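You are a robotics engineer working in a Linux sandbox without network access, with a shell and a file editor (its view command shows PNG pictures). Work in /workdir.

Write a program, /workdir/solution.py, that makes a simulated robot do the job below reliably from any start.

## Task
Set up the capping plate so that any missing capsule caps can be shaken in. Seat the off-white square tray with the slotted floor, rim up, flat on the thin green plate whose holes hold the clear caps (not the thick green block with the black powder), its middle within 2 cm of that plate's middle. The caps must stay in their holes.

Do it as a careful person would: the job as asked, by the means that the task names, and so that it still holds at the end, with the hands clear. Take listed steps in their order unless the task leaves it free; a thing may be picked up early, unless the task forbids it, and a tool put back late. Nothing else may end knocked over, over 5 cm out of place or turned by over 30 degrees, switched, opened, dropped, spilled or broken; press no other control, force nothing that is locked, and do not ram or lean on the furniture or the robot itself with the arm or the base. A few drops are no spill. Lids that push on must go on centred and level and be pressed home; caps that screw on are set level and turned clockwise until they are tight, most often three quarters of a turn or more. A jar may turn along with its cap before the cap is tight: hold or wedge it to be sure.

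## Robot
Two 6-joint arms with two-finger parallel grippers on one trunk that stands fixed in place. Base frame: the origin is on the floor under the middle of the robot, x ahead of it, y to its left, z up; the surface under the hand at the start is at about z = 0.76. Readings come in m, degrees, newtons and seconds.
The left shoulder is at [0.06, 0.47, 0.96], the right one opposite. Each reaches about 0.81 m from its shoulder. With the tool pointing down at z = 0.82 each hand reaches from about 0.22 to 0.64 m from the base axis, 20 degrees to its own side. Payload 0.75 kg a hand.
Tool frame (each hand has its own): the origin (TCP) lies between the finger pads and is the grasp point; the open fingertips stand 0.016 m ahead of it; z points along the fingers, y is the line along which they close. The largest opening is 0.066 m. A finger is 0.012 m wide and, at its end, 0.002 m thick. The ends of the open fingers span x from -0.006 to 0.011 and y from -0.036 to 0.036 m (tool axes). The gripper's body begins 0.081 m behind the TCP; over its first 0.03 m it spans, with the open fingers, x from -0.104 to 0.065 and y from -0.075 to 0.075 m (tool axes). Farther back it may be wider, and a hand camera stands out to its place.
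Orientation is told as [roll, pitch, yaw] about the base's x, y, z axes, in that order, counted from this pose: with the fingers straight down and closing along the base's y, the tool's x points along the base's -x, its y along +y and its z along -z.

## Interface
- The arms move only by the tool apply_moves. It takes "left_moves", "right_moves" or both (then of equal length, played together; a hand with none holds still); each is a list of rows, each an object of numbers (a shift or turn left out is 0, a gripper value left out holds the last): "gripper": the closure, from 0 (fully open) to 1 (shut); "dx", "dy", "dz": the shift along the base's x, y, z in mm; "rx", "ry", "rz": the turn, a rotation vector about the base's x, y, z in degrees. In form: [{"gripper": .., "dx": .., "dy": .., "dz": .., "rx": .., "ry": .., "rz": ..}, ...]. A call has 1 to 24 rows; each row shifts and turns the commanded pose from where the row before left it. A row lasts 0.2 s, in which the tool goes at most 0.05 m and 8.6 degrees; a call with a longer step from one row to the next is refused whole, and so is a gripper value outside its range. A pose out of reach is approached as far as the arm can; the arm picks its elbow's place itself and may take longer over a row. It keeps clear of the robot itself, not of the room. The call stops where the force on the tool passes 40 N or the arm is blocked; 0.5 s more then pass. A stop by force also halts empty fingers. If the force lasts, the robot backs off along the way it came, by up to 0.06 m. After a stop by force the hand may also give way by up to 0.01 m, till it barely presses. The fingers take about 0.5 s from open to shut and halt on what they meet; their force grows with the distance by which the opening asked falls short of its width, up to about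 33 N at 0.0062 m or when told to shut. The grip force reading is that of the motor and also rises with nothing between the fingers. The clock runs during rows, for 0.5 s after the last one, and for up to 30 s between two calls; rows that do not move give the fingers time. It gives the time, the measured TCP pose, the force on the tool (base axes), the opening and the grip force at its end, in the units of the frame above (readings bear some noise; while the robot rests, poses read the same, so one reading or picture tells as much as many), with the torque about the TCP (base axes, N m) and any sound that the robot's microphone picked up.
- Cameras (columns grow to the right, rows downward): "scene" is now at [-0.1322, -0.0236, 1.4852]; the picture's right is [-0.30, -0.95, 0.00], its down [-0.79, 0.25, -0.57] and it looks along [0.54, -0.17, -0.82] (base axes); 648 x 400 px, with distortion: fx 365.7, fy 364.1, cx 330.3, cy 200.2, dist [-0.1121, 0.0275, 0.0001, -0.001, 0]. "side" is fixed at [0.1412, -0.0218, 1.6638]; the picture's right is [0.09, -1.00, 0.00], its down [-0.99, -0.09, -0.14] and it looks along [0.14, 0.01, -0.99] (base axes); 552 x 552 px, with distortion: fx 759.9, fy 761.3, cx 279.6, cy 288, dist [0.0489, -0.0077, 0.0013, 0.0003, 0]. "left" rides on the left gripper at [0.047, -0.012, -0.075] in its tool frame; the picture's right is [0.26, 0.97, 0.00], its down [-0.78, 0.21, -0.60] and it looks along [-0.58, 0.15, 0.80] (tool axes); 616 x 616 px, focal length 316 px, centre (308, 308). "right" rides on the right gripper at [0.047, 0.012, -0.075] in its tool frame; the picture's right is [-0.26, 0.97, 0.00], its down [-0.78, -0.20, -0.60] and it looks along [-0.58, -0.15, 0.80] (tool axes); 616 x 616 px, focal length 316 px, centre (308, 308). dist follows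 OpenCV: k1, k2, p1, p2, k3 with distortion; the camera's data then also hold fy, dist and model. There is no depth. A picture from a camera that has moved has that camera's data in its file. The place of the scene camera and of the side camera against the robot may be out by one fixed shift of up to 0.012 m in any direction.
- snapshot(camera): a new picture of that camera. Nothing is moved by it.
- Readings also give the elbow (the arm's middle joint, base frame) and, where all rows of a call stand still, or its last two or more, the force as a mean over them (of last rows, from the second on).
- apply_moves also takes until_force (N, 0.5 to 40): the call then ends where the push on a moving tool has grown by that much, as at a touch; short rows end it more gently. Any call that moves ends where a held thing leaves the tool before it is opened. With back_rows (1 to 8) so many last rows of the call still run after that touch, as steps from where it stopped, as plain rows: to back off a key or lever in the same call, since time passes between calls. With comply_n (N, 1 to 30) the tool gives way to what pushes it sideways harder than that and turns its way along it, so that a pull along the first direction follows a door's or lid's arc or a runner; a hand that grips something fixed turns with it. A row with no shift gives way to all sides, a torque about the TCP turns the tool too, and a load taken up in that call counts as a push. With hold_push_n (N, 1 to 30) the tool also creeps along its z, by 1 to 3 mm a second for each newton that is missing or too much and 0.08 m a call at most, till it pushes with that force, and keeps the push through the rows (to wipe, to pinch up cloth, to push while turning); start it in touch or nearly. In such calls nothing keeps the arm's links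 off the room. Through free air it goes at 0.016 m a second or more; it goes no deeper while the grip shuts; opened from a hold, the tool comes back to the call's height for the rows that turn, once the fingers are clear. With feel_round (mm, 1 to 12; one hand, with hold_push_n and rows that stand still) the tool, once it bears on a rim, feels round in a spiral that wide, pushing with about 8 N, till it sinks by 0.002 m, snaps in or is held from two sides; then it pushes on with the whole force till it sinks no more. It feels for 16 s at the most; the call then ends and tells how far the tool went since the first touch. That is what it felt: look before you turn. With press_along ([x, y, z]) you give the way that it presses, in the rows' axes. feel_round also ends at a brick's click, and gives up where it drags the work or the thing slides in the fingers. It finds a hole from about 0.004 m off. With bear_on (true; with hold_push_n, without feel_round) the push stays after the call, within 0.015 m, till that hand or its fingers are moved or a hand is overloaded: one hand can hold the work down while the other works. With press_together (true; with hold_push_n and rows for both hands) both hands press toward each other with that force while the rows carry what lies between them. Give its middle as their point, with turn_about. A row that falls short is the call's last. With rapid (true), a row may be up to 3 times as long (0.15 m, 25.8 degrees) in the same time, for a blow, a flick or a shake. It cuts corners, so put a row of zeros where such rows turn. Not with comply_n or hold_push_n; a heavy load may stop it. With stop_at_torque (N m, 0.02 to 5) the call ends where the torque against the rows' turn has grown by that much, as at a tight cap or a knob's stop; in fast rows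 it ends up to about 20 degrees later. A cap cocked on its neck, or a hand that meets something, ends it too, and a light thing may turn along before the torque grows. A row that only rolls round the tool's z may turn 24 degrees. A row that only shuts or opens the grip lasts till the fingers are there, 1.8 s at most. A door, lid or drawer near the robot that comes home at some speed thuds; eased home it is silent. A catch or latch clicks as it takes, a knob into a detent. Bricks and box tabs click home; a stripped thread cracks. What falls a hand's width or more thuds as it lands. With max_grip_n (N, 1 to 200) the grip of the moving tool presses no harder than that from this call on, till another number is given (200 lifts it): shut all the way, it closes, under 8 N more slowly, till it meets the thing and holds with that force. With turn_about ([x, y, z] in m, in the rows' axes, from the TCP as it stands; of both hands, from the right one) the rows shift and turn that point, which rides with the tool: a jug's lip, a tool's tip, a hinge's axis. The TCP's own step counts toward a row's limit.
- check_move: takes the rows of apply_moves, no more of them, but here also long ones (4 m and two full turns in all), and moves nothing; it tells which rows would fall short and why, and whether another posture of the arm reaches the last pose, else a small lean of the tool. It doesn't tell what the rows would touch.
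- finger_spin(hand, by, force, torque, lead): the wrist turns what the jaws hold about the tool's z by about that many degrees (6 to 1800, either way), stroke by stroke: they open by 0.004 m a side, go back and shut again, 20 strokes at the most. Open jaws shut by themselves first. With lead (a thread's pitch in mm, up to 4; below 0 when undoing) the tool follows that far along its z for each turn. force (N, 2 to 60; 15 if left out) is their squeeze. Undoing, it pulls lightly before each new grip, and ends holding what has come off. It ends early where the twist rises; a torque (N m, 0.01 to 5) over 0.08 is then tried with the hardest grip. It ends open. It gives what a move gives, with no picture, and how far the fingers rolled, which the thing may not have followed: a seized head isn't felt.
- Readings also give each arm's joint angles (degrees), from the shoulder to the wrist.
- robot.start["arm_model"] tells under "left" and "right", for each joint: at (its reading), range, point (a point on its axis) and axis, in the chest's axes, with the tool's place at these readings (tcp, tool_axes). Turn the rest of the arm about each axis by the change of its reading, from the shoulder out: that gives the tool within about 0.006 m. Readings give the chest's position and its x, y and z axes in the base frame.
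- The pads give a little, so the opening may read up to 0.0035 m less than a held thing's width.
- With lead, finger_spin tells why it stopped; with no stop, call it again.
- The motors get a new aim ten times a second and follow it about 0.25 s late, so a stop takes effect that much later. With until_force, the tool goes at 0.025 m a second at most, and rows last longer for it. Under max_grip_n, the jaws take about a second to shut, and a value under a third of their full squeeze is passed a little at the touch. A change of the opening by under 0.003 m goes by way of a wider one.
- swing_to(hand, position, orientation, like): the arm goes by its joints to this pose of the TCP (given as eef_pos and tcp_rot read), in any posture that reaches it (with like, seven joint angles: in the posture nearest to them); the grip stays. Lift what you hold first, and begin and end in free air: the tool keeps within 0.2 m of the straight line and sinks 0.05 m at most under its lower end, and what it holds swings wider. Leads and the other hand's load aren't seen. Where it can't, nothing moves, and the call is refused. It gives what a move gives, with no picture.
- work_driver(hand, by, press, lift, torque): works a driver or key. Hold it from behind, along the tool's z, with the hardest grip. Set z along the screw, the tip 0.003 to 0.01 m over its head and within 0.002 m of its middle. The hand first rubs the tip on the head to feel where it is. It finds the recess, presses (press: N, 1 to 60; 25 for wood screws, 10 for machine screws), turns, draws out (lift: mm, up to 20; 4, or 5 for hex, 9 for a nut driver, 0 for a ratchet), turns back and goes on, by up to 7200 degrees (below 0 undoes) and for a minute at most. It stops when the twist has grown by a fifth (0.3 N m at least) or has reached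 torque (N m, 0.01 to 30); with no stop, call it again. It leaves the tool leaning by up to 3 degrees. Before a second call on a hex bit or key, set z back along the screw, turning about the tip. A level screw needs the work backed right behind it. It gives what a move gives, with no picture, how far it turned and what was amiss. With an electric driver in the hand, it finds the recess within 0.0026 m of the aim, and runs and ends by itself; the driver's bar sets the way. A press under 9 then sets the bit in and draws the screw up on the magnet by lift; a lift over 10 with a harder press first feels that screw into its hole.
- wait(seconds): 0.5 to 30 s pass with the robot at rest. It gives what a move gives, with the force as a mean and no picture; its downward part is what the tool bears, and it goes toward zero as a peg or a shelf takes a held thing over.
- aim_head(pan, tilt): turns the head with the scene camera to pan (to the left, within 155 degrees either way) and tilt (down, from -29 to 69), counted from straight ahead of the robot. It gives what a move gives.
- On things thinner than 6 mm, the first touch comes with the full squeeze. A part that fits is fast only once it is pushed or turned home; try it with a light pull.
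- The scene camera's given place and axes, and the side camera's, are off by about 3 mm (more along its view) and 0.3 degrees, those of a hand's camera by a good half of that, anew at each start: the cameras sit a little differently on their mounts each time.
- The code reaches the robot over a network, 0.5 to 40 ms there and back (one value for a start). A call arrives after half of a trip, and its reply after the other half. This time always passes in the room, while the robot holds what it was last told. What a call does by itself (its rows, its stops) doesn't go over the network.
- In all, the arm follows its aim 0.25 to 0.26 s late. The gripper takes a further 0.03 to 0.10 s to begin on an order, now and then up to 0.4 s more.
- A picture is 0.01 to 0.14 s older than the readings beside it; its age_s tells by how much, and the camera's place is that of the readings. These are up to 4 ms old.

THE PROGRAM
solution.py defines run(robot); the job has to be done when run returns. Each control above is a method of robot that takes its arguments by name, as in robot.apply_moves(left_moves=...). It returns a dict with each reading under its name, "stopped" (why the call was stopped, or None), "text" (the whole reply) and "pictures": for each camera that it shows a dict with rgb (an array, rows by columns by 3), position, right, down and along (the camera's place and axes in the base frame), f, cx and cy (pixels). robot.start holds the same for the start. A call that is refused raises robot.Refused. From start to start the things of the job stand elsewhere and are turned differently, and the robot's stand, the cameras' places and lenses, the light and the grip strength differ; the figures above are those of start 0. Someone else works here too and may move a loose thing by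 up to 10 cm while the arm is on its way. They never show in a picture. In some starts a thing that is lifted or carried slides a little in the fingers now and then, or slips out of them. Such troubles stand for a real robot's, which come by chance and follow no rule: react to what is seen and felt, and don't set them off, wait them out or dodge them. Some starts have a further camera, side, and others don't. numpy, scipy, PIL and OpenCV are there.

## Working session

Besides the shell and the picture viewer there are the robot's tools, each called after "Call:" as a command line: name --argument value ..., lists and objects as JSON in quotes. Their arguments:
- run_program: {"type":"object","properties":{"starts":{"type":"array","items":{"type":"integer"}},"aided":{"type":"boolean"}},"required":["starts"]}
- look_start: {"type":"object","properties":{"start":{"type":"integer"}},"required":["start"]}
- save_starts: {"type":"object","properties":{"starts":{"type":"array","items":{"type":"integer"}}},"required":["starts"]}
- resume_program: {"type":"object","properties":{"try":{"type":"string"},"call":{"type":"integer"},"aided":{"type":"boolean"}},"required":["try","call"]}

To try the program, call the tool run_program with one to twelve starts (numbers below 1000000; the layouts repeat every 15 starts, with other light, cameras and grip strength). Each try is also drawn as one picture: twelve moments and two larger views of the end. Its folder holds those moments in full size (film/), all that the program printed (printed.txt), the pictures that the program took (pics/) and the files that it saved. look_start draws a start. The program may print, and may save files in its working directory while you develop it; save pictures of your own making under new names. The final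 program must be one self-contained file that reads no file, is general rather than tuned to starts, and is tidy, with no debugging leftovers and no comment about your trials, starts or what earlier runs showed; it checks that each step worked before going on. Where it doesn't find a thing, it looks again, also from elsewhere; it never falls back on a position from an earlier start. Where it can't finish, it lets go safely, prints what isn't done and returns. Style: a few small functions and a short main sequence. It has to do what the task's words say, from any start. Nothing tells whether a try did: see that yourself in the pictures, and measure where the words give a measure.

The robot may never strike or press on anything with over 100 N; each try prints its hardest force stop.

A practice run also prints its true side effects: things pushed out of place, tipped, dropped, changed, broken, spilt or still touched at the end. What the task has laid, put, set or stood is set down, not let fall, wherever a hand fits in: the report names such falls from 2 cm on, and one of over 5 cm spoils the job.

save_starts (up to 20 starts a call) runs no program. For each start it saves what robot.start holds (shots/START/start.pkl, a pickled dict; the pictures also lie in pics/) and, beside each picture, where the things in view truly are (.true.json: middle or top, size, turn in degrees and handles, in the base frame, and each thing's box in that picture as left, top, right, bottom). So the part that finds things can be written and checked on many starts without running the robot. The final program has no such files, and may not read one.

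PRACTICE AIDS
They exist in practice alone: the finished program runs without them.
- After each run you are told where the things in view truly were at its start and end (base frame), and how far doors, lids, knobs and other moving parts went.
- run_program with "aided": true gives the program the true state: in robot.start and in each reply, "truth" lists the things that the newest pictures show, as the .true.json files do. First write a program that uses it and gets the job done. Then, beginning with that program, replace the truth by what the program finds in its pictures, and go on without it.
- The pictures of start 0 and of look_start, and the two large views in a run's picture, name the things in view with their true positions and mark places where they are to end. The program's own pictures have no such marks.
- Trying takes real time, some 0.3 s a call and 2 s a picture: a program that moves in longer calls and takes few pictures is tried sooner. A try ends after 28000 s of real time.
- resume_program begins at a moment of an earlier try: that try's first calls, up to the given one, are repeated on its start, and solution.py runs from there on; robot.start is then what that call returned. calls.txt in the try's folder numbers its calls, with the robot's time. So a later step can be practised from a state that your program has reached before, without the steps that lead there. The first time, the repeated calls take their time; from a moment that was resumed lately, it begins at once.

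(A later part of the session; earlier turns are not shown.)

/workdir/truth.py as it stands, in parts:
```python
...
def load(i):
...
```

View /workdir/view/a.png

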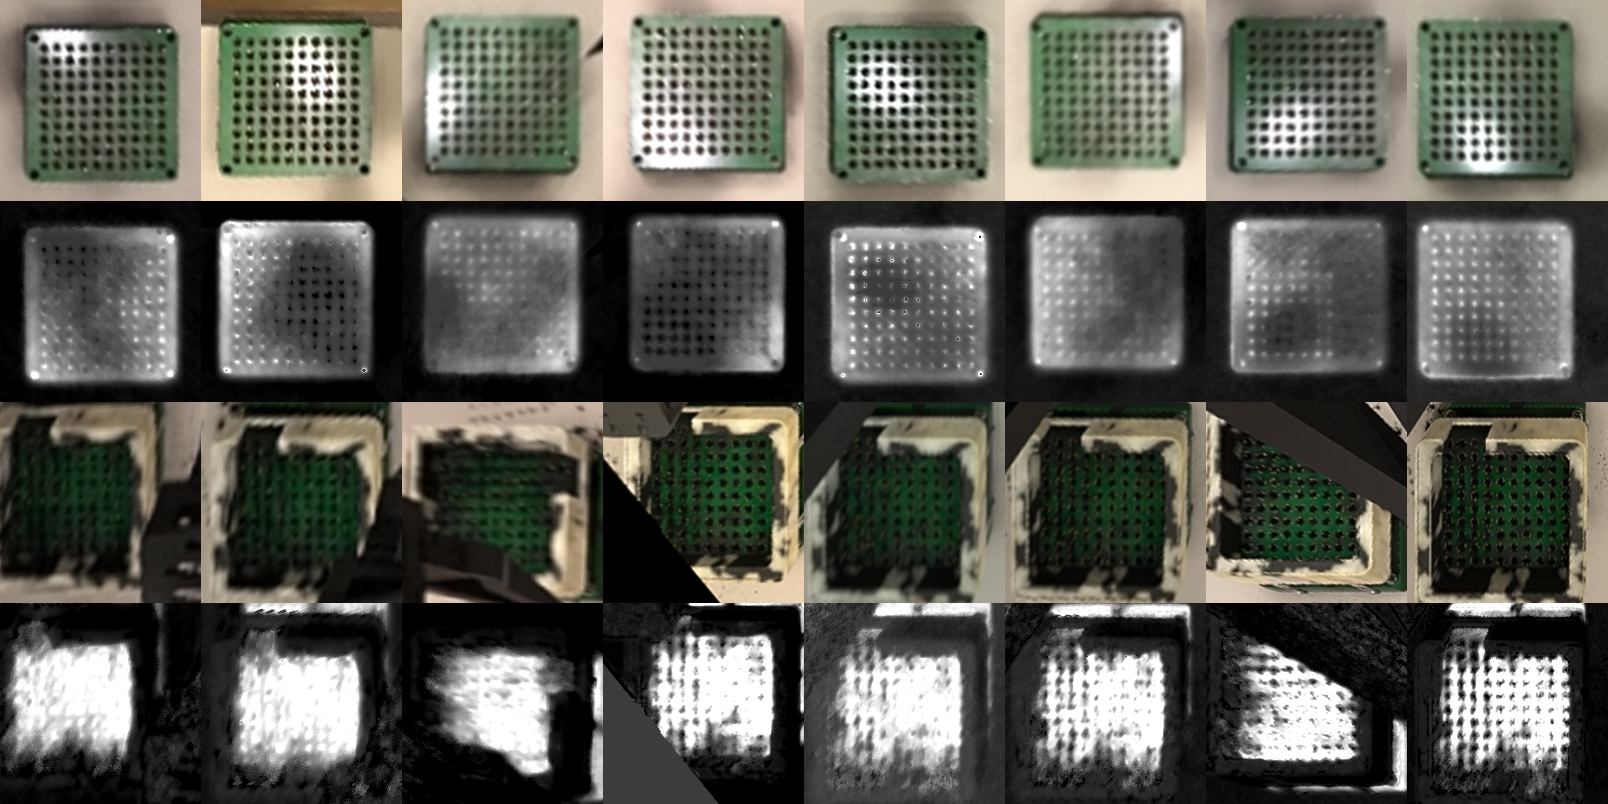

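View /workdir/view/b.png

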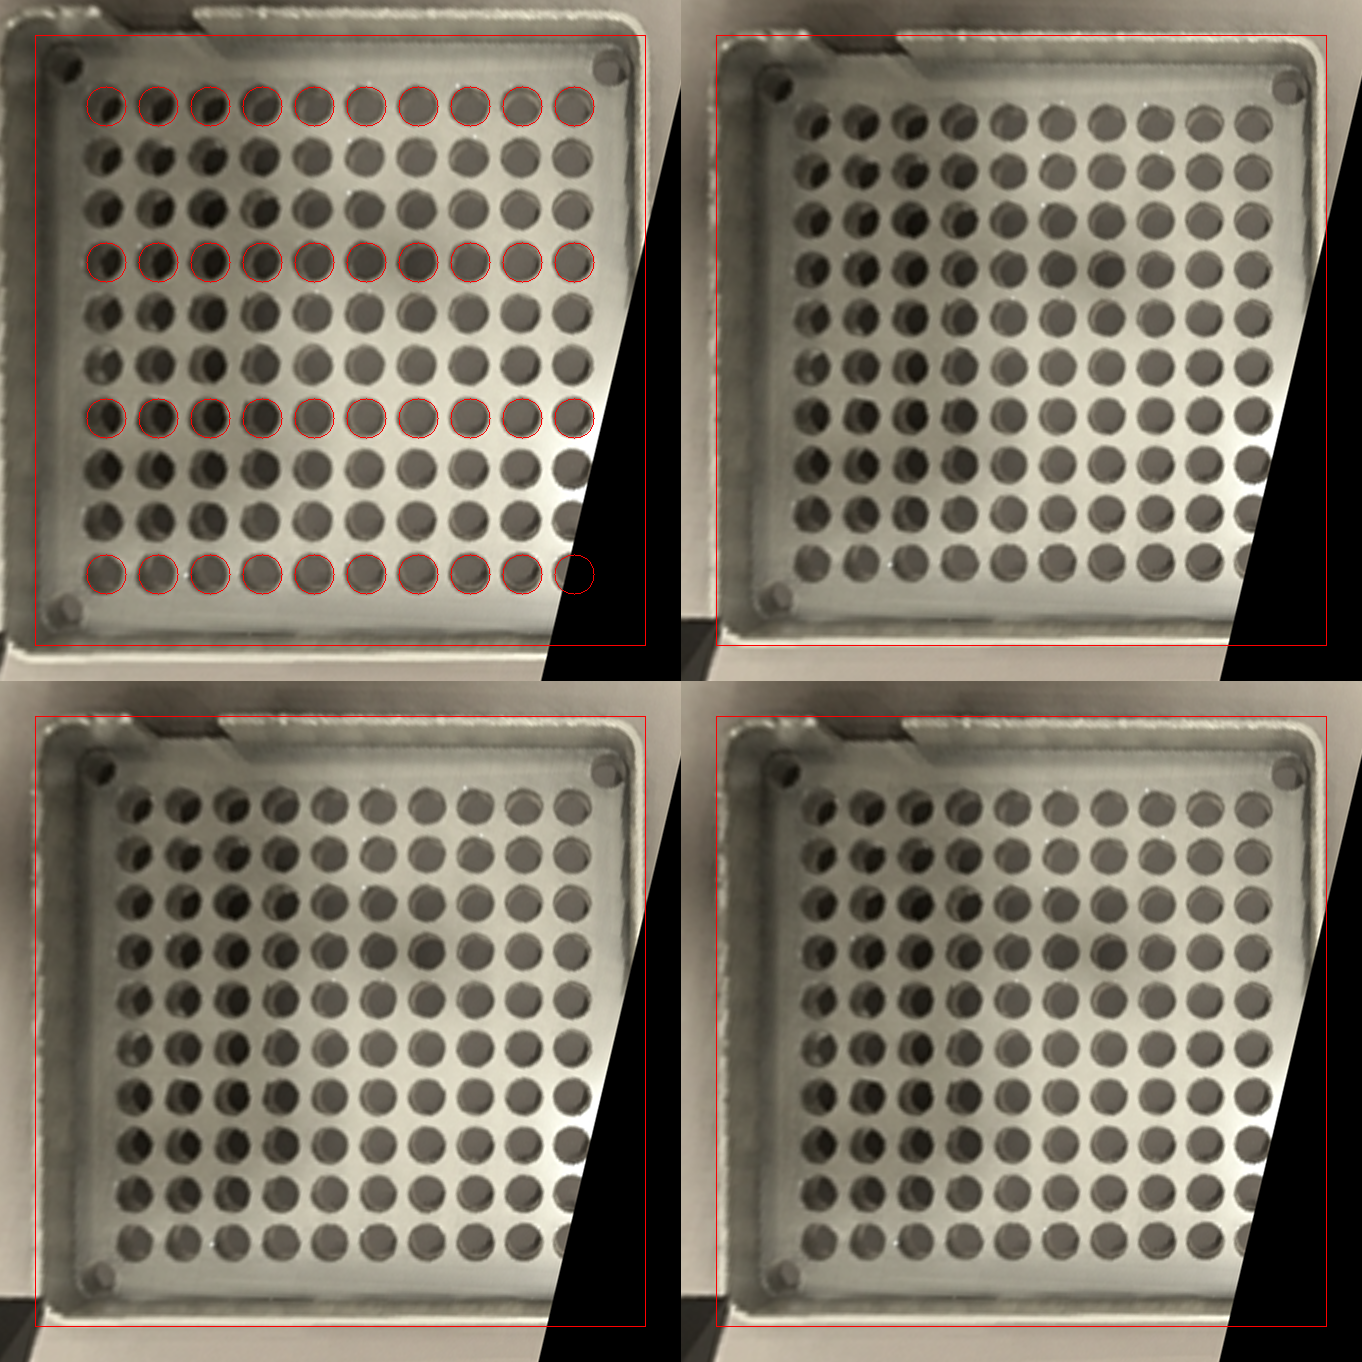

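```bash
cd /workdir; cat > vis.py <<'E'
import cv2
import numpy as np
from numpy.linalg import inv, norm
from scipy.spatial import cKDTree
from scipy.spatial.transform import Rotation

TABLE = 0.76
PITCH = 0.013
ROWS = 10
HALF = 0.0763
FACE = {"tray": 0.010, "plate": 0.012}


def frame(position=(0, 0, 0), yaw=0.0):
    pose = np.eye(4)
    pose[:3, :3] = Rotation.from_euler("z", yaw, degrees=True).as_matrix()
    pose[:3, 3] = position
    return pose

def yaw_of(pose):
    return np.degrees(np.arctan2(pose[1, 0], pose[0, 0]))

def tilt_of(pose):
    return np.degrees(np.arccos(min(1.0, pose[2, 2])))


class View:
    def __init__(self, picture):
        self.rgb = picture["rgb"]
        self.pose = frame(picture["position"])
        axes = np.column_stack([picture[k] for k in ("right", "down", "along")])
        self.pose[:3, :3] = Rotation.from_matrix(axes).as_matrix()
        self.lens = np.array([[picture["f"], 0, picture["cx"] - 0.5],
                              [0, picture.get("fy", picture["f"]), picture["cy"] - 0.5], [0, 0, 1]])
        self.dist = np.array(picture.get("dist", np.zeros(5)), float)

    def pixels(self, plane, xy):
        to_camera = inv(self.pose) @ plane
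        p = xy @ to_camera[:3, :2].T + to_camera[:3, 3]
        x, y = np.moveaxis(p[..., :2] / np.maximum(p[..., 2:], 1e-3), -1, 0)
        k1, k2, p1, p2, k3 = self.dist
        r2 = np.minimum(x * x + y * y, 3.0)
        gain = 1 + r2 * (k1 + r2 * (k2 + r2 * k3))
        bent = np.stack([x * gain + 2 * p1 * x * y + p2 * (r2 + 2 * x * x),
                         y * gain + 2 * p2 * x * y + p1 * (r2 + 2 * y * y)], -1)
        return bent * np.diag(self.lens)[:2] + self.lens[:2, 2]

    def colours(self, plane, xy):
        uv = np.clip(self.pixels(plane, xy), -9, 9999).astype(np.float32)
        flat = uv.reshape(-1, uv.shape[-2], 2)
        return cv2.remap(self.rgb, flat, None, cv2.INTER_CUBIC).reshape(xy.shape[:-1] + (3,)).astype(np.float32)

    def solve(self, plane, xy, seen_at, start):
        """Pose of a flat pattern whose points xy appear at seen_at on the given plane."""
        start = inv(self.pose) @ start
        points = np.c_[xy, np.zeros(len(xy))]
        uv = self.pixels(plane, seen_at)
        _, turn, shift = cv2.solvePnP(points, uv, self.lens, self.dist, cv2.Rodrigues(start[:3, :3])[0], start[:3, 3:].copy(), True)
        pose = frame(shift.ravel())
        pose[:3, :3] = cv2.Rodrigues(turn)[0]
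        return self.pose @ pose


def mesh(half, step):
    line = np.arange(-round(half / step), round(half / step) + 1) * step
    return np.stack(np.meshgrid(line, line), -1)

SITES = (mesh(5, 1)[1:, 1:].reshape(-1, 2) - 0.5) * PITCH

def greenness(rgb):
    return (rgb[..., 1] - (rgb[..., 0] + np.maximum(rgb[..., 0], rgb[..., 2])) / 2) / (rgb[..., 1] + 12)

EPS=0.02; THR=0.5; RAD=0.0046
def dark_discs(view, plane, half, step):
    xy = mesh(half, step)
    shade = cv2.GaussianBlur(np.log(view.colours(plane, xy)[..., 1] + 20), None, 0.0006 / step)
    slope = np.gradient(shade, step * 1000)[::-1]
    size = np.hypot(*slope) + EPS
    offsets = mesh(0.0065, step)
    radius = norm(offsets, axis=-1) + 1e-9
    ring = np.exp(-0.5 * ((radius - RAD) / 0.0005) ** 2)
    score = sum(cv2.filter2D(slope[k] / size, -1, ring * offsets[..., k] / radius / ring.sum()) for k in (0, 1))
    peak = (score == cv2.dilate(score, np.ones((int(0.008 / step),) * 2))) & (score > THR)
    return xy[peak], score[peak]

STEPS = np.array([(1, 0), (0, 1), (-1, 0), (0, -1)])

def warp(matrix, points):
    points = np.array(points, float)
    return cv2.perspectiveTransform(points.reshape(1, -1, 2), matrix).reshape(points.shape)

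def grow_lattice(tree, seed):
    spots = tree.data
    gaps, near = tree.query(spots[seed], 5)
    if not 0.75 * PITCH < gaps[1] <= gaps[4] < 1.3 * PITCH:
        return None
    arms = spots[near[1:]] - spots[seed]
    order = np.argsort(np.arctan2(arms[:, 1], arms[:, 0]))
    arms = arms[order]
    a, b = (arms[0] - arms[2]) / 2, (arms[1] - arms[3]) / 2
    if np.abs(arms[:2] + arms[2:]).max() > 0.25 * PITCH or abs(a @ b) > 0.3 * PITCH ** 2:
        return None
    matrix = np.vstack([np.c_[a, b, spots[seed]], [0, 0, 1]])
    sites = {(0, 0): seed, **dict(zip(map(tuple, STEPS), near[1:][order]))}
    for _ in range(16):
        fringe = list({(i + di, j + dj) for i, j in sites for di in (-1, 0, 1) for dj in (-1, 0, 1)} - set(sites))
        gaps, near = tree.query(warp(matrix, fringe))
        new = {site: k for site, gap, k in zip(fringe, gaps, near) if gap < 0.2 * PITCH}
        if not new:
            break
        sites.update(new)
        if len(sites) >= 12:
            fitted = cv2.findHomography(np.array(list(sites), float), spots[list(sites.values())])[0]
            matrix = matrix if fitted is None else fitted
    return (sites, matrix) if len(sites) >= 14 else None


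def read_grid(view, plane, spots, sites, matrix):
    index = np.array(list(sites))
    surface = view.colours(plane, warp(matrix, index + 0.5))
    green = np.percentile(greenness(surface), 80)
    span = mesh(2 * ROWS, 1)
    rgb = view.colours(plane, warp(matrix, span))
    blank = rgb[..., 1] > 0.6 * np.percentile(surface[:, 1], 25)
    if green > 0.1:
        blank &= greenness(rgb) > 0.05
    votes = -blank.astype(np.float32)
    votes[index[:, 1] + 2 * ROWS, index[:, 0] + 2 * ROWS] = 2
    score = cv2.matchTemplate(votes, np.ones((ROWS, ROWS), np.float32), cv2.TM_CCORR)
    second, best = np.sort(score.ravel())[-2:]
    centred = index - (span[np.unravel_index(score.argmax(), score.shape)] + (ROWS - 1) / 2)
    inside = np.abs(centred).max(1) < ROWS / 2
    xy, at = centred[inside] * PITCH, spots[list(sites.values())][inside]
    flat = cv2.estimateAffinePartial2D(xy, at)[0]
    level = plane @ frame([*flat[:, 2], 0], yaw_of(flat))
    pose = view.solve(plane, xy, at, level)
    m = mesh(0.070, 0.005); m = m[np.abs(m).max(-1) > 0.069]
    rgb = view.colours(pose, m); gm = greenness(rgb)[rgb[:, 1] > 40]
    return dict(n=int(inside.sum()), out=int((~inside).sum()), margin=round(float(best - second)), level=level, pose=pose, green=green, surf=np.percentile(greenness(surface),[20,50,80]).round(2), gm=np.percentile(gm,[20,50,80]).round(2) if len(gm) else None)


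def find_grids(view, plane, half):
    spots, depth = dark_discs(view, plane, half, PITCH / 16)
    if len(spots) < 14:
        return []
    tree, used, grids = cKDTree(spots), set(), []
    for seed in np.argsort(-depth):
        lattice = None if seed in used else grow_lattice(tree, seed)
        if lattice:
            used.update(lattice[0].values())
            grids.append(read_grid(view, plane, spots, *lattice))
    return grids

def polish(view, pose):
    for reach in (0.003, 0.0012):
        spots, _ = dark_discs(view, pose, 0.07, PITCH / 48)
        if len(spots) < 10: return None, 0, 0
        gaps, near = cKDTree(spots).query(SITES)
        hit = gaps < reach
        if hit.sum() < 10: return None, 0, 0
        pose = view.solve(pose, SITES[hit], spots[near[hit]], pose)
    return pose, int(hit.sum()), np.sqrt(np.mean(gaps[hit]**2))
E
cat > t1.py <<'E'
from vis import *; from truth import load; import time,sys
rows={}
for i in map(int,sys.argv[2:]):
    s,th,_=load(i); T={'tray':(th['capsule shaker tray']['centre'],th['capsule shaker tray']['yaw']),'plate':(th['capping plate face']['top'],th['capping plate face']['yaw'])}
    for cam in sys.argv[1].split(','):
        if cam not in s['pictures']: continue
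        t0=time.time(); gs=find_grids(View(s['pictures'][cam]),frame([0.45,0,0.771]),0.45)
        for g in gs:
            k=[k for k in T if norm(g['level'][:2,3]-T[k][0][:2])<0.06]; k=k[0] if k else 'other'
            c,y=T.get(k,([0,0],0))
            rows.setdefault(k,[]).append(f"{i} {cam} n{g['n']}+{g['out']} m{g['margin']:.0f} {((g['level'][:2,3]-c[:2])*1000).round(0)} z{g['pose'][2,3]:.3f} s{g['surf']} m{g['gm']}")
for k,v in rows.items(): print(k); print('\n'.join(v))
print(time.time()-t0)
E
python3 t1.py scene 0 1 2 3 4 5 6 7 8 9 10 11 12 13 14
cat > t3.py <<'E'
from vis import *; import pickle
log=pickle.load(open('runs/002_start4/log.pkl','rb'))
for tag,c,r in log:
    v=View(r['pictures'][c]); t=[t for t in r['truth'] if 'tray' in t['name']][0]
    gs=find_grids(v,frame([0.35,0.1,t['centre'][2]-0.004]),0.3)
    for g in gs:
        p,n,rms=polish(v,g['pose'])
        if p is not None: print(tag,c,g['n'],g['margin'],round(g['green'],2),g['pose'][:3,3].round(4),'|',n,round(rms*1000,2),p[:3,3].round(4),round(yaw_of(p),1),round(tilt_of(p),1),t['centre'])
E
python3 t3.py
```

```text
plate
0 scene n100+0 m22 [2. 1.] z0.777 s[0.05 0.15 0.23] m[0.05 0.21 0.31]
1 scene n100+0 m25 [ 7. -1.] z0.774 s[0.02 0.06 0.12] m[0.07 0.15 0.2 ]
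2 scene n100+0 m27 [1. 5.] z0.778 s[0.01 0.04 0.11] m[0.07 0.16 0.24]
3 scene n99+0 m21 [ 3. -3.] z0.777 s[0.02 0.09 0.18] m[0.04 0.2  0.34]
4 scene n99+1 m24 [12. -2.] z0.777 s[0.09 0.11 0.15] m[0.09 0.18 0.27]
5 scene n100+0 m30 [ 8. -5.] z0.778 s[0.05 0.06 0.1 ] m[0.08 0.11 0.15]
6 scene n100+0 m30 [8. 6.] z0.777 s[0.   0.02 0.05] m[0.   0.07 0.15]
7 scene n99+1 m27 [ 6. -2.] z0.777 s[0.08 0.12 0.17] m[0.11 0.22 0.25]
8 scene n100+0 m25 [ 4. -2.] z0.780 s[0.08 0.12 0.15] m[0.12 0.18 0.23]
9 scene n100+0 m30 [ 9. -3.] z0.780 s[0.03 0.06 0.12] m[0.1  0.16 0.22]
10 scene n100+0 m30 [10.  6.] z0.779 s[0.14 0.18 0.22] m[0.15 0.24 0.28]
11 scene n95+0 m24 [ 13. -15.] z0.783 s[0.08 0.1  0.14] m[0.11 0.14 0.19]
12 scene n100+0 m23 [-3.  4.] z0.774 s[0.02 0.06 0.13] m[0.05 0.12 0.22]
13 scene n100+0 m20 [ 6. -7.] z0.780 s[0.01 0.04 0.1 ] m[0.04 0.09 0.19]
14 scene n100+1 m27 [  7. -12.] z0.782 s[0.06 0.1  0.13] m[0.12 0.17 0.19]
tray
0 scene n100+0 m20 [-0.  3.] z0.775 s[-0.04 -0.03 -0.03] m[-0.08 -0.05 -0.04]
1 scene n100+1 m27 [5. 0.] z0.773 s[-0.07 -0.06 -0.05] m[-0.1  -0.07 -0.06]
2 scene n100+1 m22 [1. 8.] z0.775 s[-0.07 -0.06  0.  ] m[-0.11 -0.09 -0.07]
3 scene n100+1 m20 [ 2. -2.] z0.777 s[-0.05 -0.04 -0.04] m[-0.1  -0.05 -0.05]
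4 scene n100+0 m21 [11. -0.] z0.777 s[-0.05 -0.05 -0.04] m[-0.09 -0.06 -0.05]
5 scene n100+0 m20 [ 7. -2.] z0.778 s[-0.05 -0.05 -0.04] m[-0.08 -0.07 -0.05]
6 scene n100+1 m26 [5. 8.] z0.775 s[-0.08 -0.07 -0.06] m[-0.12 -0.09 -0.08]
7 scene n100+0 m27 [4. 0.] z0.776 s[-0.02 -0.02 -0.01] m[-0.04 -0.02 -0.01]
8 scene n100+0 m21 [2. 0.] z0.778 s[-0.02 -0.02 -0.02] m[-0.05 -0.03 -0.02]
9 scene n100+0 m29 [ 8. -0.] z0.778 s[-0.03 -0.03 -0.02] m[-0.05 -0.04 -0.02]
10 scene n100+1 m25 [7. 8.] z0.778 s[-0.04 -0.03 -0.03] m[-0.06 -0.05 -0.03]
11 scene n100+1 m24 [  9. -11.] z0.776 s[-0.1  -0.09 -0.08] m[-0.13 -0.1  -0.09]
12 scene n100+1 m23 [-3.  5.] z0.775 s[-0.06 -0.05 -0.04] m[-0.09 -0.07 -0.05]
13 scene n100+0 m21 [ 6. -4.] z0.775 s[-0.04 -0.03 -0.03] m[-0.07 -0.04 -0.03]
14 scene n100+4 m12 [ 3. -9.] z0.777 s[-0.02 -0.02 -0.01] m[-0.07 -0.02 -0.01]
other
0 scene n100+0 m30 [627. -11.] z0.773 s[-0.77 -0.72 -0.7 ] m[-0.89 -0.82 -0.77]
1 scene n71+2 m8 [681. 136.] z0.770 s[-0.77 -0.74 -0.66] m[-0.88 -0.78 -0.65]
1 scene n41+0 m0 [746. 415.] z0.794 s[0.18 0.33 0.39] m[-0.13 -0.1  -0.06]
2 scene n100+0 m30 [727.  93.] z0.775 s[-0.72 -0.68 -0.64] m[-0.81 -0.74 -0.68]
3 scene n100+0 m30 [628. 183.] z0.775 s[-0.78 -0.73 -0.69] m[-0.85 -0.79 -0.7 ]
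4 scene n98+0 m27 [640. 134.] z0.777 s[-0.82 -0.78 -0.75] m[-0.85 -0.8  -0.71]
5 scene n99+0 m26 [684.  82.] z0.775 s[-0.82 -0.79 -0.75] m[-0.84 -0.79 -0.64]
6 scene n88+0 m20 [634.  45.] z0.772 s[-0.76 -0.73 -0.7 ] m[-0.85 -0.79 -0.73]
6 scene n56+2 m0 [696. 335.] z0.798 s[0.07 0.28 0.37] m[-0.14 -0.1  -0.08]
7 scene n100+0 m30 [631. 135.] z0.774 s[-0.76 -0.74 -0.7 ] m[-0.8  -0.75 -0.65]
8 scene n93+0 m16 [629.  36.] z0.775 s[-0.75 -0.73 -0.69] m[-0.78 -0.75 -0.64]
9 scene n81+0 m20 [637.  34.] z0.779 s[-0.7  -0.65 -0.56] m[-0.81 -0.76 -0.7 ]
10 scene n83+0 m22 [636.  95.] z0.776 s[-0.76 -0.7  -0.66] m[-0.85 -0.78 -0.7 ]
10 scene n66+1 m2 [703. 376.] z0.800 s[0.17 0.32 0.39] m[-0.1  -0.06 -0.03]
11 scene n45+0 m7 [639. 123.] z0.762 s[-0.88 -0.82 -0.81] m[-0.97 -0.91 -0.78]
11 scene n22+0 m0 [714. 458.] z0.794 s[0.17 0.33 0.4 ] m[-0.12 -0.12 -0.08]
12 scene n33+0 m2 [620.  90.] z0.773 s[-0.77 -0.73 -0.7 ] m[-0.74 -0.7  -0.07]
13 scene n31+0 m4 [634.  80.] z0.777 s[-0.72 -0.6  -0.53] m[-0.81 -0.75 -0.03]
13 scene n36+0 m0 [699. 372.] z0.808 s[0.25 0.32 0.39] m[-0.09 -0.05 -0.03]
14 scene n70+0 m9 [683. 127.] z0.778 s[-0.75 -0.72 -0.69] m[-0.8  -0.76 -0.51]
0.3219470977783203
look left 98 18 -0.02 [0.3671 0.1769 0.7684] | 98 0.2 [0.3672 0.177  0.7685] -162.6 4.3 [0.381, 0.181, 0.774]
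look left 50 10 -0.84 [0.6138 0.1375 0.7531] | 54 0.33 [0.6148 0.1375 0.7519] -89.2 4.2 [0.381, 0.181, 0.774]
look left 16 1 0.49 [0.625  0.3822 0.7616] | 16 0.74 [0.6193 0.3777 0.7671] -88.0 3.8 [0.381, 0.181, 0.774]
pre left 69 6 -0.01 [0.3791 0.183  0.7686] | 67 0.29 [0.3791 0.183  0.7683] -161.2 3.3 [0.381, 0.181, 0.774]
pre2 left 55 3 -0.02 [0.3822 0.1842 0.7684] | 54 0.33 [0.3822 0.1843 0.7685] -160.9 2.8 [0.381, 0.181, 0.774]
watch right 52 9 -0.65 [0.5997 0.1645 0.7626] | 52 0.37 [0.6    0.165  0.7624] -174.2 3.4 [0.381, 0.181, 0.774]
watch right 75 8 -0.05 [0.341  0.2063 0.7499] | 80 0.48 [0.3413 0.2082 0.749 ] -157.4 3.4 [0.381, 0.181, 0.774]
watch right 97 28 0.47 [ 0.3442 -0.0404  0.7629] | 97 0.45 [ 0.3442 -0.0404  0.7629] -161.9 3.5 [0.381, 0.181, 0.774]
down left 38 0 -0.02 [0.3889 0.2154 0.767 ] | 31 0.47 [0.3888 0.2157 0.7672] -160.1 1.9 [0.381, 0.181, 0.774]
down right 52 11 -0.64 [0.5992 0.1645 0.7617] | 53 0.4 [0.5996 0.1649 0.7616] -174.2 3.4 [0.381, 0.181, 0.774]
down right 95 23 0.47 [ 0.3436 -0.0403  0.7629] | 97 0.47 [ 0.3436 -0.0401  0.7627] -161.9 3.5 [0.381, 0.181, 0.774]
down right 72 9 -0.04 [0.3411 0.2075 0.7489] | 78 0.54 [0.3413 0.2085 0.7484] -157.6 3.4 [0.381, 0.181, 0.774]
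shut left 32 1 -0.01 [0.3398 0.1979 0.7687] | 27 0.43 [0.3396 0.1979 0.7693] -161.4 1.1 [0.38, 0.18, 0.774]
shut right 53 10 -0.63 [0.5994 0.1646 0.7617] | 52 0.41 [0.6001 0.1656 0.7613] -174.2 3.6 [0.38, 0.18, 0.774]
shut right 99 25 0.47 [ 0.3437 -0.0401  0.7627] | 98 0.41 [ 0.3438 -0.0398  0.7625] -161.9 3.4 [0.38, 0.18, 0.774]
shut right 75 9 -0.04 [0.3409 0.2061 0.7493] | 78 0.43 [0.3409 0.2065 0.749 ] -158.7 3.5 [0.38, 0.18, 0.774]
lift left 34 2 -0.0 [0.3741 0.188  0.784 ] | 33 0.38 [0.3738 0.1881 0.7844] -163.7 4.5 [0.371, 0.183, 0.79]
lift right 77 9 -0.04 [0.3307 0.2091 0.7664] | 78 0.4 [0.3307 0.2091 0.7664] -160.8 0.8 [0.371, 0.183, 0.79]
lift right 53 12 -0.63 [0.5984 0.1633 0.7625] | 54 0.37 [0.5996 0.1649 0.7617] -174.2 3.5 [0.371, 0.183, 0.79]
lift right 74 12 0.47 [ 0.3436 -0.0401  0.7627] | 99 0.42 [ 0.3436 -0.04    0.7626] -161.9 3.4 [0.371, 0.183, 0.79]
watch2 right 58 6 -0.04 [0.3085 0.2202 0.7621] | 55 0.62 [0.3084 0.2208 0.7619] -160.4 1.2 [0.371, 0.183, 0.79]
watch2 right 33 0 0.41 [ 0.338  -0.0804  0.7602] | 58 0.43 [ 0.3384 -0.0784  0.7589] -161.4 2.8 [0.371, 0.183, 0.79]
watch2 right 55 9 -0.61 [0.5795 0.162  0.7535] | 85 0.54 [0.5804 0.1634 0.7529] -173.9 2.9 [0.371, 0.183, 0.79]
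carry left 35 2 -0.01 [ 0.3503 -0.0321  0.7999] | 34 0.37 [ 0.3501 -0.032   0.8001] -168.1 2.6 [0.348, -0.039, 0.805]
carry right 64 7 -0.05 [ 0.3156 -0.0121  0.7842] | 65 0.37 [ 0.3155 -0.012   0.784 ] -163.4 2.2 [0.348, -0.039, 0.805]
set left 35 2 -0.01 [ 0.3498 -0.0263  0.7862] | 34 0.35 [ 0.3501 -0.0265  0.7855] -168.6 2.8 [0.349, -0.046, 0.791]
set right 63 6 -0.04 [ 0.3182 -0.021   0.7695] | 66 0.3 [ 0.3182 -0.0202  0.769 ] -164.4 4.0 [0.349, -0.046, 0.791]
open right 76 7 -0.04 [ 0.3271 -0.0477  0.77  ] | 79 0.37 [ 0.3272 -0.0471  0.7695] -163.2 2.9 [0.353, -0.061, 0.789]
open right 37 0 -0.63 [0.5813 0.1372 0.7545] | 67 0.57 [0.5825 0.1391 0.7538] -173.8 2.9 [0.353, -0.061, 0.789]Traceback (most recent call last):
  File "/workdir/t3.py", line 5, in <module>
    gs=find_grids(v,frame([0.35,0.1,t['centre'][2]-0.004]),0.3)
  File "/workdir/vis.py", line 151, in find_grids
    grids.append(read_grid(view, plane, spots, *lattice))
                 ~~~~~~~~~^^^^^^^^^^^^^^^^^^^^^^^^^^^^^^
  File "/workdir/vis.py", line 134, in read_grid
    flat = cv2.estimateAffinePartial2D(xy, at)[0]
           ~~~~~~~~~~~~~~~~~~~~~~~~~~~^^^^^^^^
cv2.error: OpenCV(4.12.0) /io/opencv/modules/calib3d/src/ptsetreg.cpp:176: error: (-215:Assertion failed) count >= 0 && count2 == count in function 'run'
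```

```bash
cd /workdir; sed -n 30,38p runs/002_start4/calls.txt | cut -c1-200; cat > kin.py <<'E'
import numpy as np
from scipy.spatial.transform import Rotation
R0=np.diag([-1.,1,-1])
JOINTS=[0,1,3,4,5,6]
def chain(model, angles):
    R=np.eye(3); t=np.zeros(3); axes=[]; pts=[]
    for j in JOINTS:
        a,p=np.array(model['axis'][j]),np.array(model['point'][j])
        axes.append(R@a); pts.append(R@p+t)
        Q=Rotation.from_rotvec(a*np.radians(angles[j]-model['at'][j])).as_matrix()
        t=t+R@(p-Q@p); R=R@Q
    tcp=R@np.array(model['tcp'])+t
    J=np.array([np.r_[np.cross(a,tcp-p),a] for a,p in zip(axes,pts)]).T
    return tcp, R@np.array(model['tool_axes']).T, J
E
cat > solution.py <<'E'
import numpy as np, pickle, sys
from scipy.spatial.transform import Rotation as Rot
E
cat kin.py >> solution.py; cat >> solution.py <<'E'
def Rz(a): return Rot.from_euler('z',a,degrees=True).as_matrix()
def run(robot):
    r=robot.start; print(list(r)); model=r['arm_model']['left']
    log=[]
    def rec(tag,r,c):
        t=[t for t in r.get('truth',[]) if 'tray' in t['name']]
        log.append((tag,c.copy(),{k:v for k,v in r.items() if k!='truth'},t))
    r=robot.apply_moves(left_moves=[{'dz':10,'dy':15}]*2)
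    c=np.zeros(6)
    J=chain(model,r['left_joint angles'])[2]
    for j in range(6):
        s=[0.3,0.4,0.5,0.8,0.8,0.8][j]
        for k,d in enumerate([1]*6+[-1]*12+[1]*6):
            tw=J[:,j]*np.radians(d*s); c[j]+=d*s
            r=robot.apply_moves(left_moves=[dict(zip(['dx','dy','dz','rx','ry','rz'],map(float,np.r_[tw[:3]*1000,np.degrees(tw[3:])])))])
            rec(j,r,c)
            if k in (5,11,17,23): rec('pic',robot.snapshot(camera='right'),c)
    for k in range(3):
        r=robot.wait(seconds=3); rec('wait',r,c)
    pickle.dump(log,open('log.pkl','wb'))
E
```

```text
30 25.1 s apply_moves
31 25.1 s snapshot
32 25.1 s snapshot
33 26.0 s apply_moves
34 26.9 s apply_moves
35 27.9 s apply_moves
36 28.8 s apply_moves
37 29.7 s apply_moves
38 30.6 s apply_moves
```

Call:
resume_program --try "002_start4" --call 30 --aided true

```text
start 4: the program ran to its end; ended at 140 s after 172 calls; force stops 0; side effects: shaker tray is still touched; picture: runs/003_start4/film.png
truly, at the start (base frame, m): capsule shaker tray middle [0.381, 0.181, 0.774], turned -164.0 degrees; capping plate face top [0.35, -0.039, 0.772], turned -168.0 degrees; capsule cap middle [0.283, -0.006, 0.77], turned -90.0 degrees; capsule cap middle [0.335, -0.062, 0.77], turned -145.0 degrees; capsule cap middle [0.337, -0.009, 0.77], turned -11.0 degrees; capsule cap middle [0.334, 0.004, 0.77], turned 96.0 degrees; capsule cap middle [0.352, -0.019, 0.77], turned -141.0 degrees; capsule cap middle [0.332, 0.017, 0.77], turned 87.0 degrees; capsule cap middle [0.35, -0.006, 0.77], turned -173.0 degrees; capsule cap middle [0.347, 0.007, 0.77], turned -68.0 degrees; capsule cap middle [0.344, 0.02, 0.77], turned -129.0 degrees; capsule cap middle [0.365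, -0.016, 0.77], turned -71.0 degrees; capsule cap middle [0.368, -0.029, 0.77], turned -81.0 degrees; capsule cap middle [0.363, -0.003, 0.77], turned 47.0 degrees; capping plate middle [0.35, -0.039, 0.766], turned -168.0 degrees; capsule cap middle [0.36, 0.01, 0.77], turned -58.0 degrees
truly, at the end (base frame, m): capsule shaker tray middle [0.346, -0.01, 0.819], turned -170.0 degrees; capping plate face top [0.35, -0.039, 0.772], turned -168.0 degrees; capsule cap middle [0.344, 0.02, 0.77], turned -129.0 degrees; capsule cap middle [0.332, 0.017, 0.77], turned 87.0 degrees; capsule cap middle [0.357, 0.022, 0.77], turned 153.0 degrees; capsule cap middle [0.37, 0.025, 0.77], turned -76.0 degrees; capsule cap middle [0.347, 0.007, 0.77], turned -68.0 degrees; capsule cap middle [0.334, 0.004, 0.77], turned 96.0 degrees; capsule cap middle [0.36, 0.01, 0.77], turned -58.0 degrees; capsule cap middle [0.383, 0.028, 0.77], turned 137.0 degrees; capsule cap middle [0.372, 0.012, 0.77], turned -76.0 degrees; capsule cap middle [0.35, -0.006, 0.77], turned -173.0 degrees; capsule cap middle [0.337, -0.009, 0.77], turned -11.0 degrees; capsule cap middle [0.395, 0.03, 0.77], turned 112.0 degrees; capsule cap middle [0.363, -0.003, 0.77], turned 47.0 degrees; capsule cap middle [0.375, -0.001, 0.77], turned -107.0 degrees
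['stopped', 'text', 't', 'left_eef_pos', 'left_tcp_rot', 'left_force', 'left_torque', 'left_gripper_width', 'left_grip_force', 'left_joint angles', 'left_elbow', 'right_eef_pos', 'right_tcp_rot', 'right_force', 'right_torque', 'right_gripper_width', 'right_grip_force', 'right_joint angles', 'right_elbow', "left joints allow a turn about the tool's z of", 'chest position', 'chest axes', 'head pan, tilt', 'truth', 'pictures', 'arm_model']
```

```bash
cd /workdir; python3 -c "
import matplotlib" ; cat > t4.py <<'E'
import pickle, numpy as np
from kin import *
log=pickle.load(open('runs/003_start4/log.pkl','rb'))
np.set_printoptions(linewidth=200,suppress=True)
for j in range(6):
    L=[l for l in log if l[0]==j]
    print('joint',j,'cmd',np.array([l[1][j] for l in L]).round(1))
    print('   q',np.array([l[2]['left_joint angles'][JOINTS[j]] for l in L]))
    Q=np.array([l[2]['left_joint angles'] for l in L])[:,JOINTS]; print('   others first/last',Q[0],Q[-1])
    D=np.array([np.array(l[3][0]['centre'])-l[2]['left_eef_pos'] for l in L])*1000
    print('   tray-tcp',D[[0,5,11,17,23]].round(0).tolist())
for l in log[-4:]: print(l[0],l[2]['left_eef_pos'],l[2]['left_joint angles'])
E
python3 t4.py
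```

```text
joint 0 cmd [ 0.3  0.6  0.9  1.2  1.5  1.8  1.5  1.2  0.9  0.6  0.3 -0.  -0.3 -0.6 -0.9 -1.2 -1.5 -1.8 -1.5 -1.2 -0.9 -0.6 -0.3 -0. ]
   q [56.2 56.5 56.9 57.2 57.4 57.8 57.8 57.6 57.4 57.  56.7 56.4 56.2 55.9 55.4 55.1 54.9 54.7 54.7 54.8 55.1 55.4 55.8 55.9]
   others first/last [56.2 36.3 82.  -0.5 63.8 68.3] [55.9 35.7 82.3 -0.5 64.  68.2]
   tray-tcp [[14.0, -79.0, -20.0], [13.0, -79.0, -21.0], [14.0, -78.0, -20.0], [16.0, -78.0, -19.0], [15.0, -79.0, -21.0]]
joint 1 cmd [ 0.4  0.8  1.2  1.6  2.   2.4  2.   1.6  1.2  0.8  0.4  0.  -0.4 -0.8 -1.2 -1.6 -2.  -2.4 -2.  -1.6 -1.2 -0.8 -0.4 -0. ]
   q [35.7 35.7 35.6 35.6 35.7 35.7 35.8 35.8 35.8 35.8 35.7 35.7 35.7 35.4 35.  34.8 34.7 34.1 34.  34.  34.  34.  34.  34. ]
   others first/last [56.  35.7 82.3 -0.5 63.9 68.2] [56.2 34.  82.2 -0.5 63.9 68.6]
   tray-tcp [[15.0, -78.0, -20.0], [16.0, -79.0, -20.0], [14.0, -78.0, -20.0], [15.0, -79.0, -18.0], [15.0, -79.0, -18.0]]
joint 2 cmd [ 0.5  1.   1.5  2.   2.5  3.   2.5  2.   1.5  1.   0.5  0.  -0.5 -1.  -1.5 -2.  -2.5 -3.  -2.5 -2.  -1.5 -1.  -0.5  0. ]
   q [82.7 83.  83.4 84.  84.7 85.2 85.2 85.1 84.5 84.  83.4 83.  81.9 81.7 81.1 80.6 80.1 79.1 79.2 80.  80.1 81.  81.5 82.1]
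   others first/last [56.2 34.  82.7 -0.7 63.8 68.6] [56.2 34.3 82.1 -0.6 63.8 68.6]
   tray-tcp [[15.0, -79.0, -18.0], [15.0, -78.0, -21.0], [14.0, -79.0, -19.0], [15.0, -80.0, -15.0], [15.0, -79.0, -18.0]]
joint 3 cmd [ 0.8  1.6  2.4  3.2  4.   4.8  4.   3.2  2.4  1.6  0.8  0.  -0.8 -1.6 -2.4 -3.2 -4.  -4.8 -4.  -3.2 -2.4 -1.6 -0.8 -0. ]
   q [ 0.1  0.8  1.5  2.3  2.9  3.9  3.6  2.7  1.9  1.   0.6 -0.3 -1.1 -2.  -2.8 -3.6 -4.  -5.  -4.8 -3.9 -3.  -2.1 -1.8 -0.8]
   others first/last [56.2 34.3 82.2  0.1 63.8 68.3] [56.2 34.4 82.3 -0.8 63.9 68.4]
   tray-tcp [[15.0, -79.0, -18.0], [17.0, -78.0, -17.0], [15.0, -79.0, -19.0], [13.0, -80.0, -20.0], [14.0, -79.0, -18.0]]
joint 4 cmd [ 0.8  1.6  2.4  3.2  4.   4.8  4.   3.2  2.4  1.6  0.8  0.  -0.8 -1.6 -2.4 -3.2 -4.  -4.8 -4.  -3.2 -2.4 -1.6 -0.8 -0. ]
   q [64.3 65.1 66.  67.2 67.5 68.6 68.4 67.6 66.4 66.  65.1 63.8 63.3 62.7 61.9 61.2 60.4 59.2 59.8 60.2 60.9 61.8 62.4 63.7]
   others first/last [56.2 34.4 82.3 -0.5 64.3 68.2] [56.2 34.5 82.4 -0.4 63.7 68.2]
   tray-tcp [[15.0, -80.0, -19.0], [15.0, -77.0, -24.0], [15.0, -79.0, -18.0], [14.0, -80.0, -12.0], [15.0, -79.0, -19.0]]
joint 5 cmd [ 0.8  1.6  2.4  3.2  4.   4.8  4.   3.2  2.4  1.6  0.8  0.  -0.8 -1.6 -2.4 -3.2 -4.  -4.8 -4.  -3.2 -2.4 -1.6 -0.8 -0. ]
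   q [69.3 69.8 70.5 71.1 72.2 73.3 72.9 71.7 71.4 70.4 69.7 68.7 67.6 66.9 66.4 65.2 64.  63.6 63.8 64.8 65.3 66.2 67.2 68.2]
   others first/last [56.2 34.5 82.4 -0.6 63.7 69.3] [56.1 34.5 82.2 -0.5 64.  68.2]
   tray-tcp [[16.0, -80.0, -19.0], [21.0, -78.0, -18.0], [15.0, -79.0, -19.0], [9.0, -80.0, -19.0], [15.0, -79.0, -19.0]]Traceback (most recent call last):
  File "<string>", line 2, in <module>
    import matplotlib
ModuleNotFoundError: No module named 'matplotlib'
Traceback (most recent call last):
  File "/workdir/t4.py", line 12, in <module>
    for l in log[-4:]: print(l[0],l[2]['left_eef_pos'],l[2]['left_joint angles'])
                                  ~~~~^^^^^^^^^^^^^^^^
KeyError: 'left_eef_pos'
```

```bash
cd /workdir; cat > t5.py <<'E'
from vis import *; import pickle
log=pickle.load(open('runs/002_start4/log.pkl','rb'))
ims=[]
for tag,c,r in log:
    if c!='left' or tag not in('carry','set','end'): continue
    v=View(r['pictures'][c]); t=[t for t in r['truth'] if 'tray' in t['name']][0]
    spots,depth=dark_discs(v,frame([0.35,0.0,t['centre'][2]-0.004]),0.2,PITCH/16); tree=cKDTree(spots)
    for seed in np.argsort(-depth):
        l=grow_lattice(tree,seed)
        if l: break
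    g=read_grid(v,frame([0.35,0.0,t['centre'][2]-0.004]),spots,*l); p,n,rms=polish(v,g['pose']); print(tag,n,rms,p[:3,3],yaw_of(p),tilt_of(p),t)
    d=t['centre'][2]-0.004-0.772
    rgb=v.colours(p@frame([0,0,-d]),mesh(0.09,0.0003))
    ims.append(np.vstack([np.clip(rgb*1.3,0,255),np.repeat(np.clip(greenness(rgb)*500+40,0,255)[...,None],3,2)]))
cv2.imwrite('view/a.png',np.hstack(ims)[...,::-1].astype(np.uint8))
E
python3 t5.py
```

```text
carry 34 0.0003657282443192079 [ 0.35011045 -0.03197982  0.80008318] -168.11756043910304 2.567862540165951 {'name': 'capsule shaker tray', 'centre': [0.348, -0.039, 0.805], 'size': [0.153, 0.153, 0.028], 'yaw': -170.0, 'tilt': 2, 'foot_top_z': [0.787, 0.822]}
set 34 0.00037158026780876853 [ 0.35003865 -0.02645373  0.78562094] -168.6389767077285 2.866760011110448 {'name': 'capsule shaker tray', 'centre': [0.349, -0.046, 0.791], 'size': [0.153, 0.153, 0.028], 'yaw': -171.0, 'tilt': 1, 'foot_top_z': [0.775, 0.806]}
end 42 0.0003395075507026711 [ 0.32554447 -0.04940602  0.78480921] -166.37369700859963 3.8695016430358313 {'name': 'capsule shaker tray', 'centre': [0.352, -0.049, 0.788], 'size': [0.153, 0.153, 0.028], 'yaw': -168.0, 'tilt': 2, 'foot_top_z': [0.772, 0.804]}
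```

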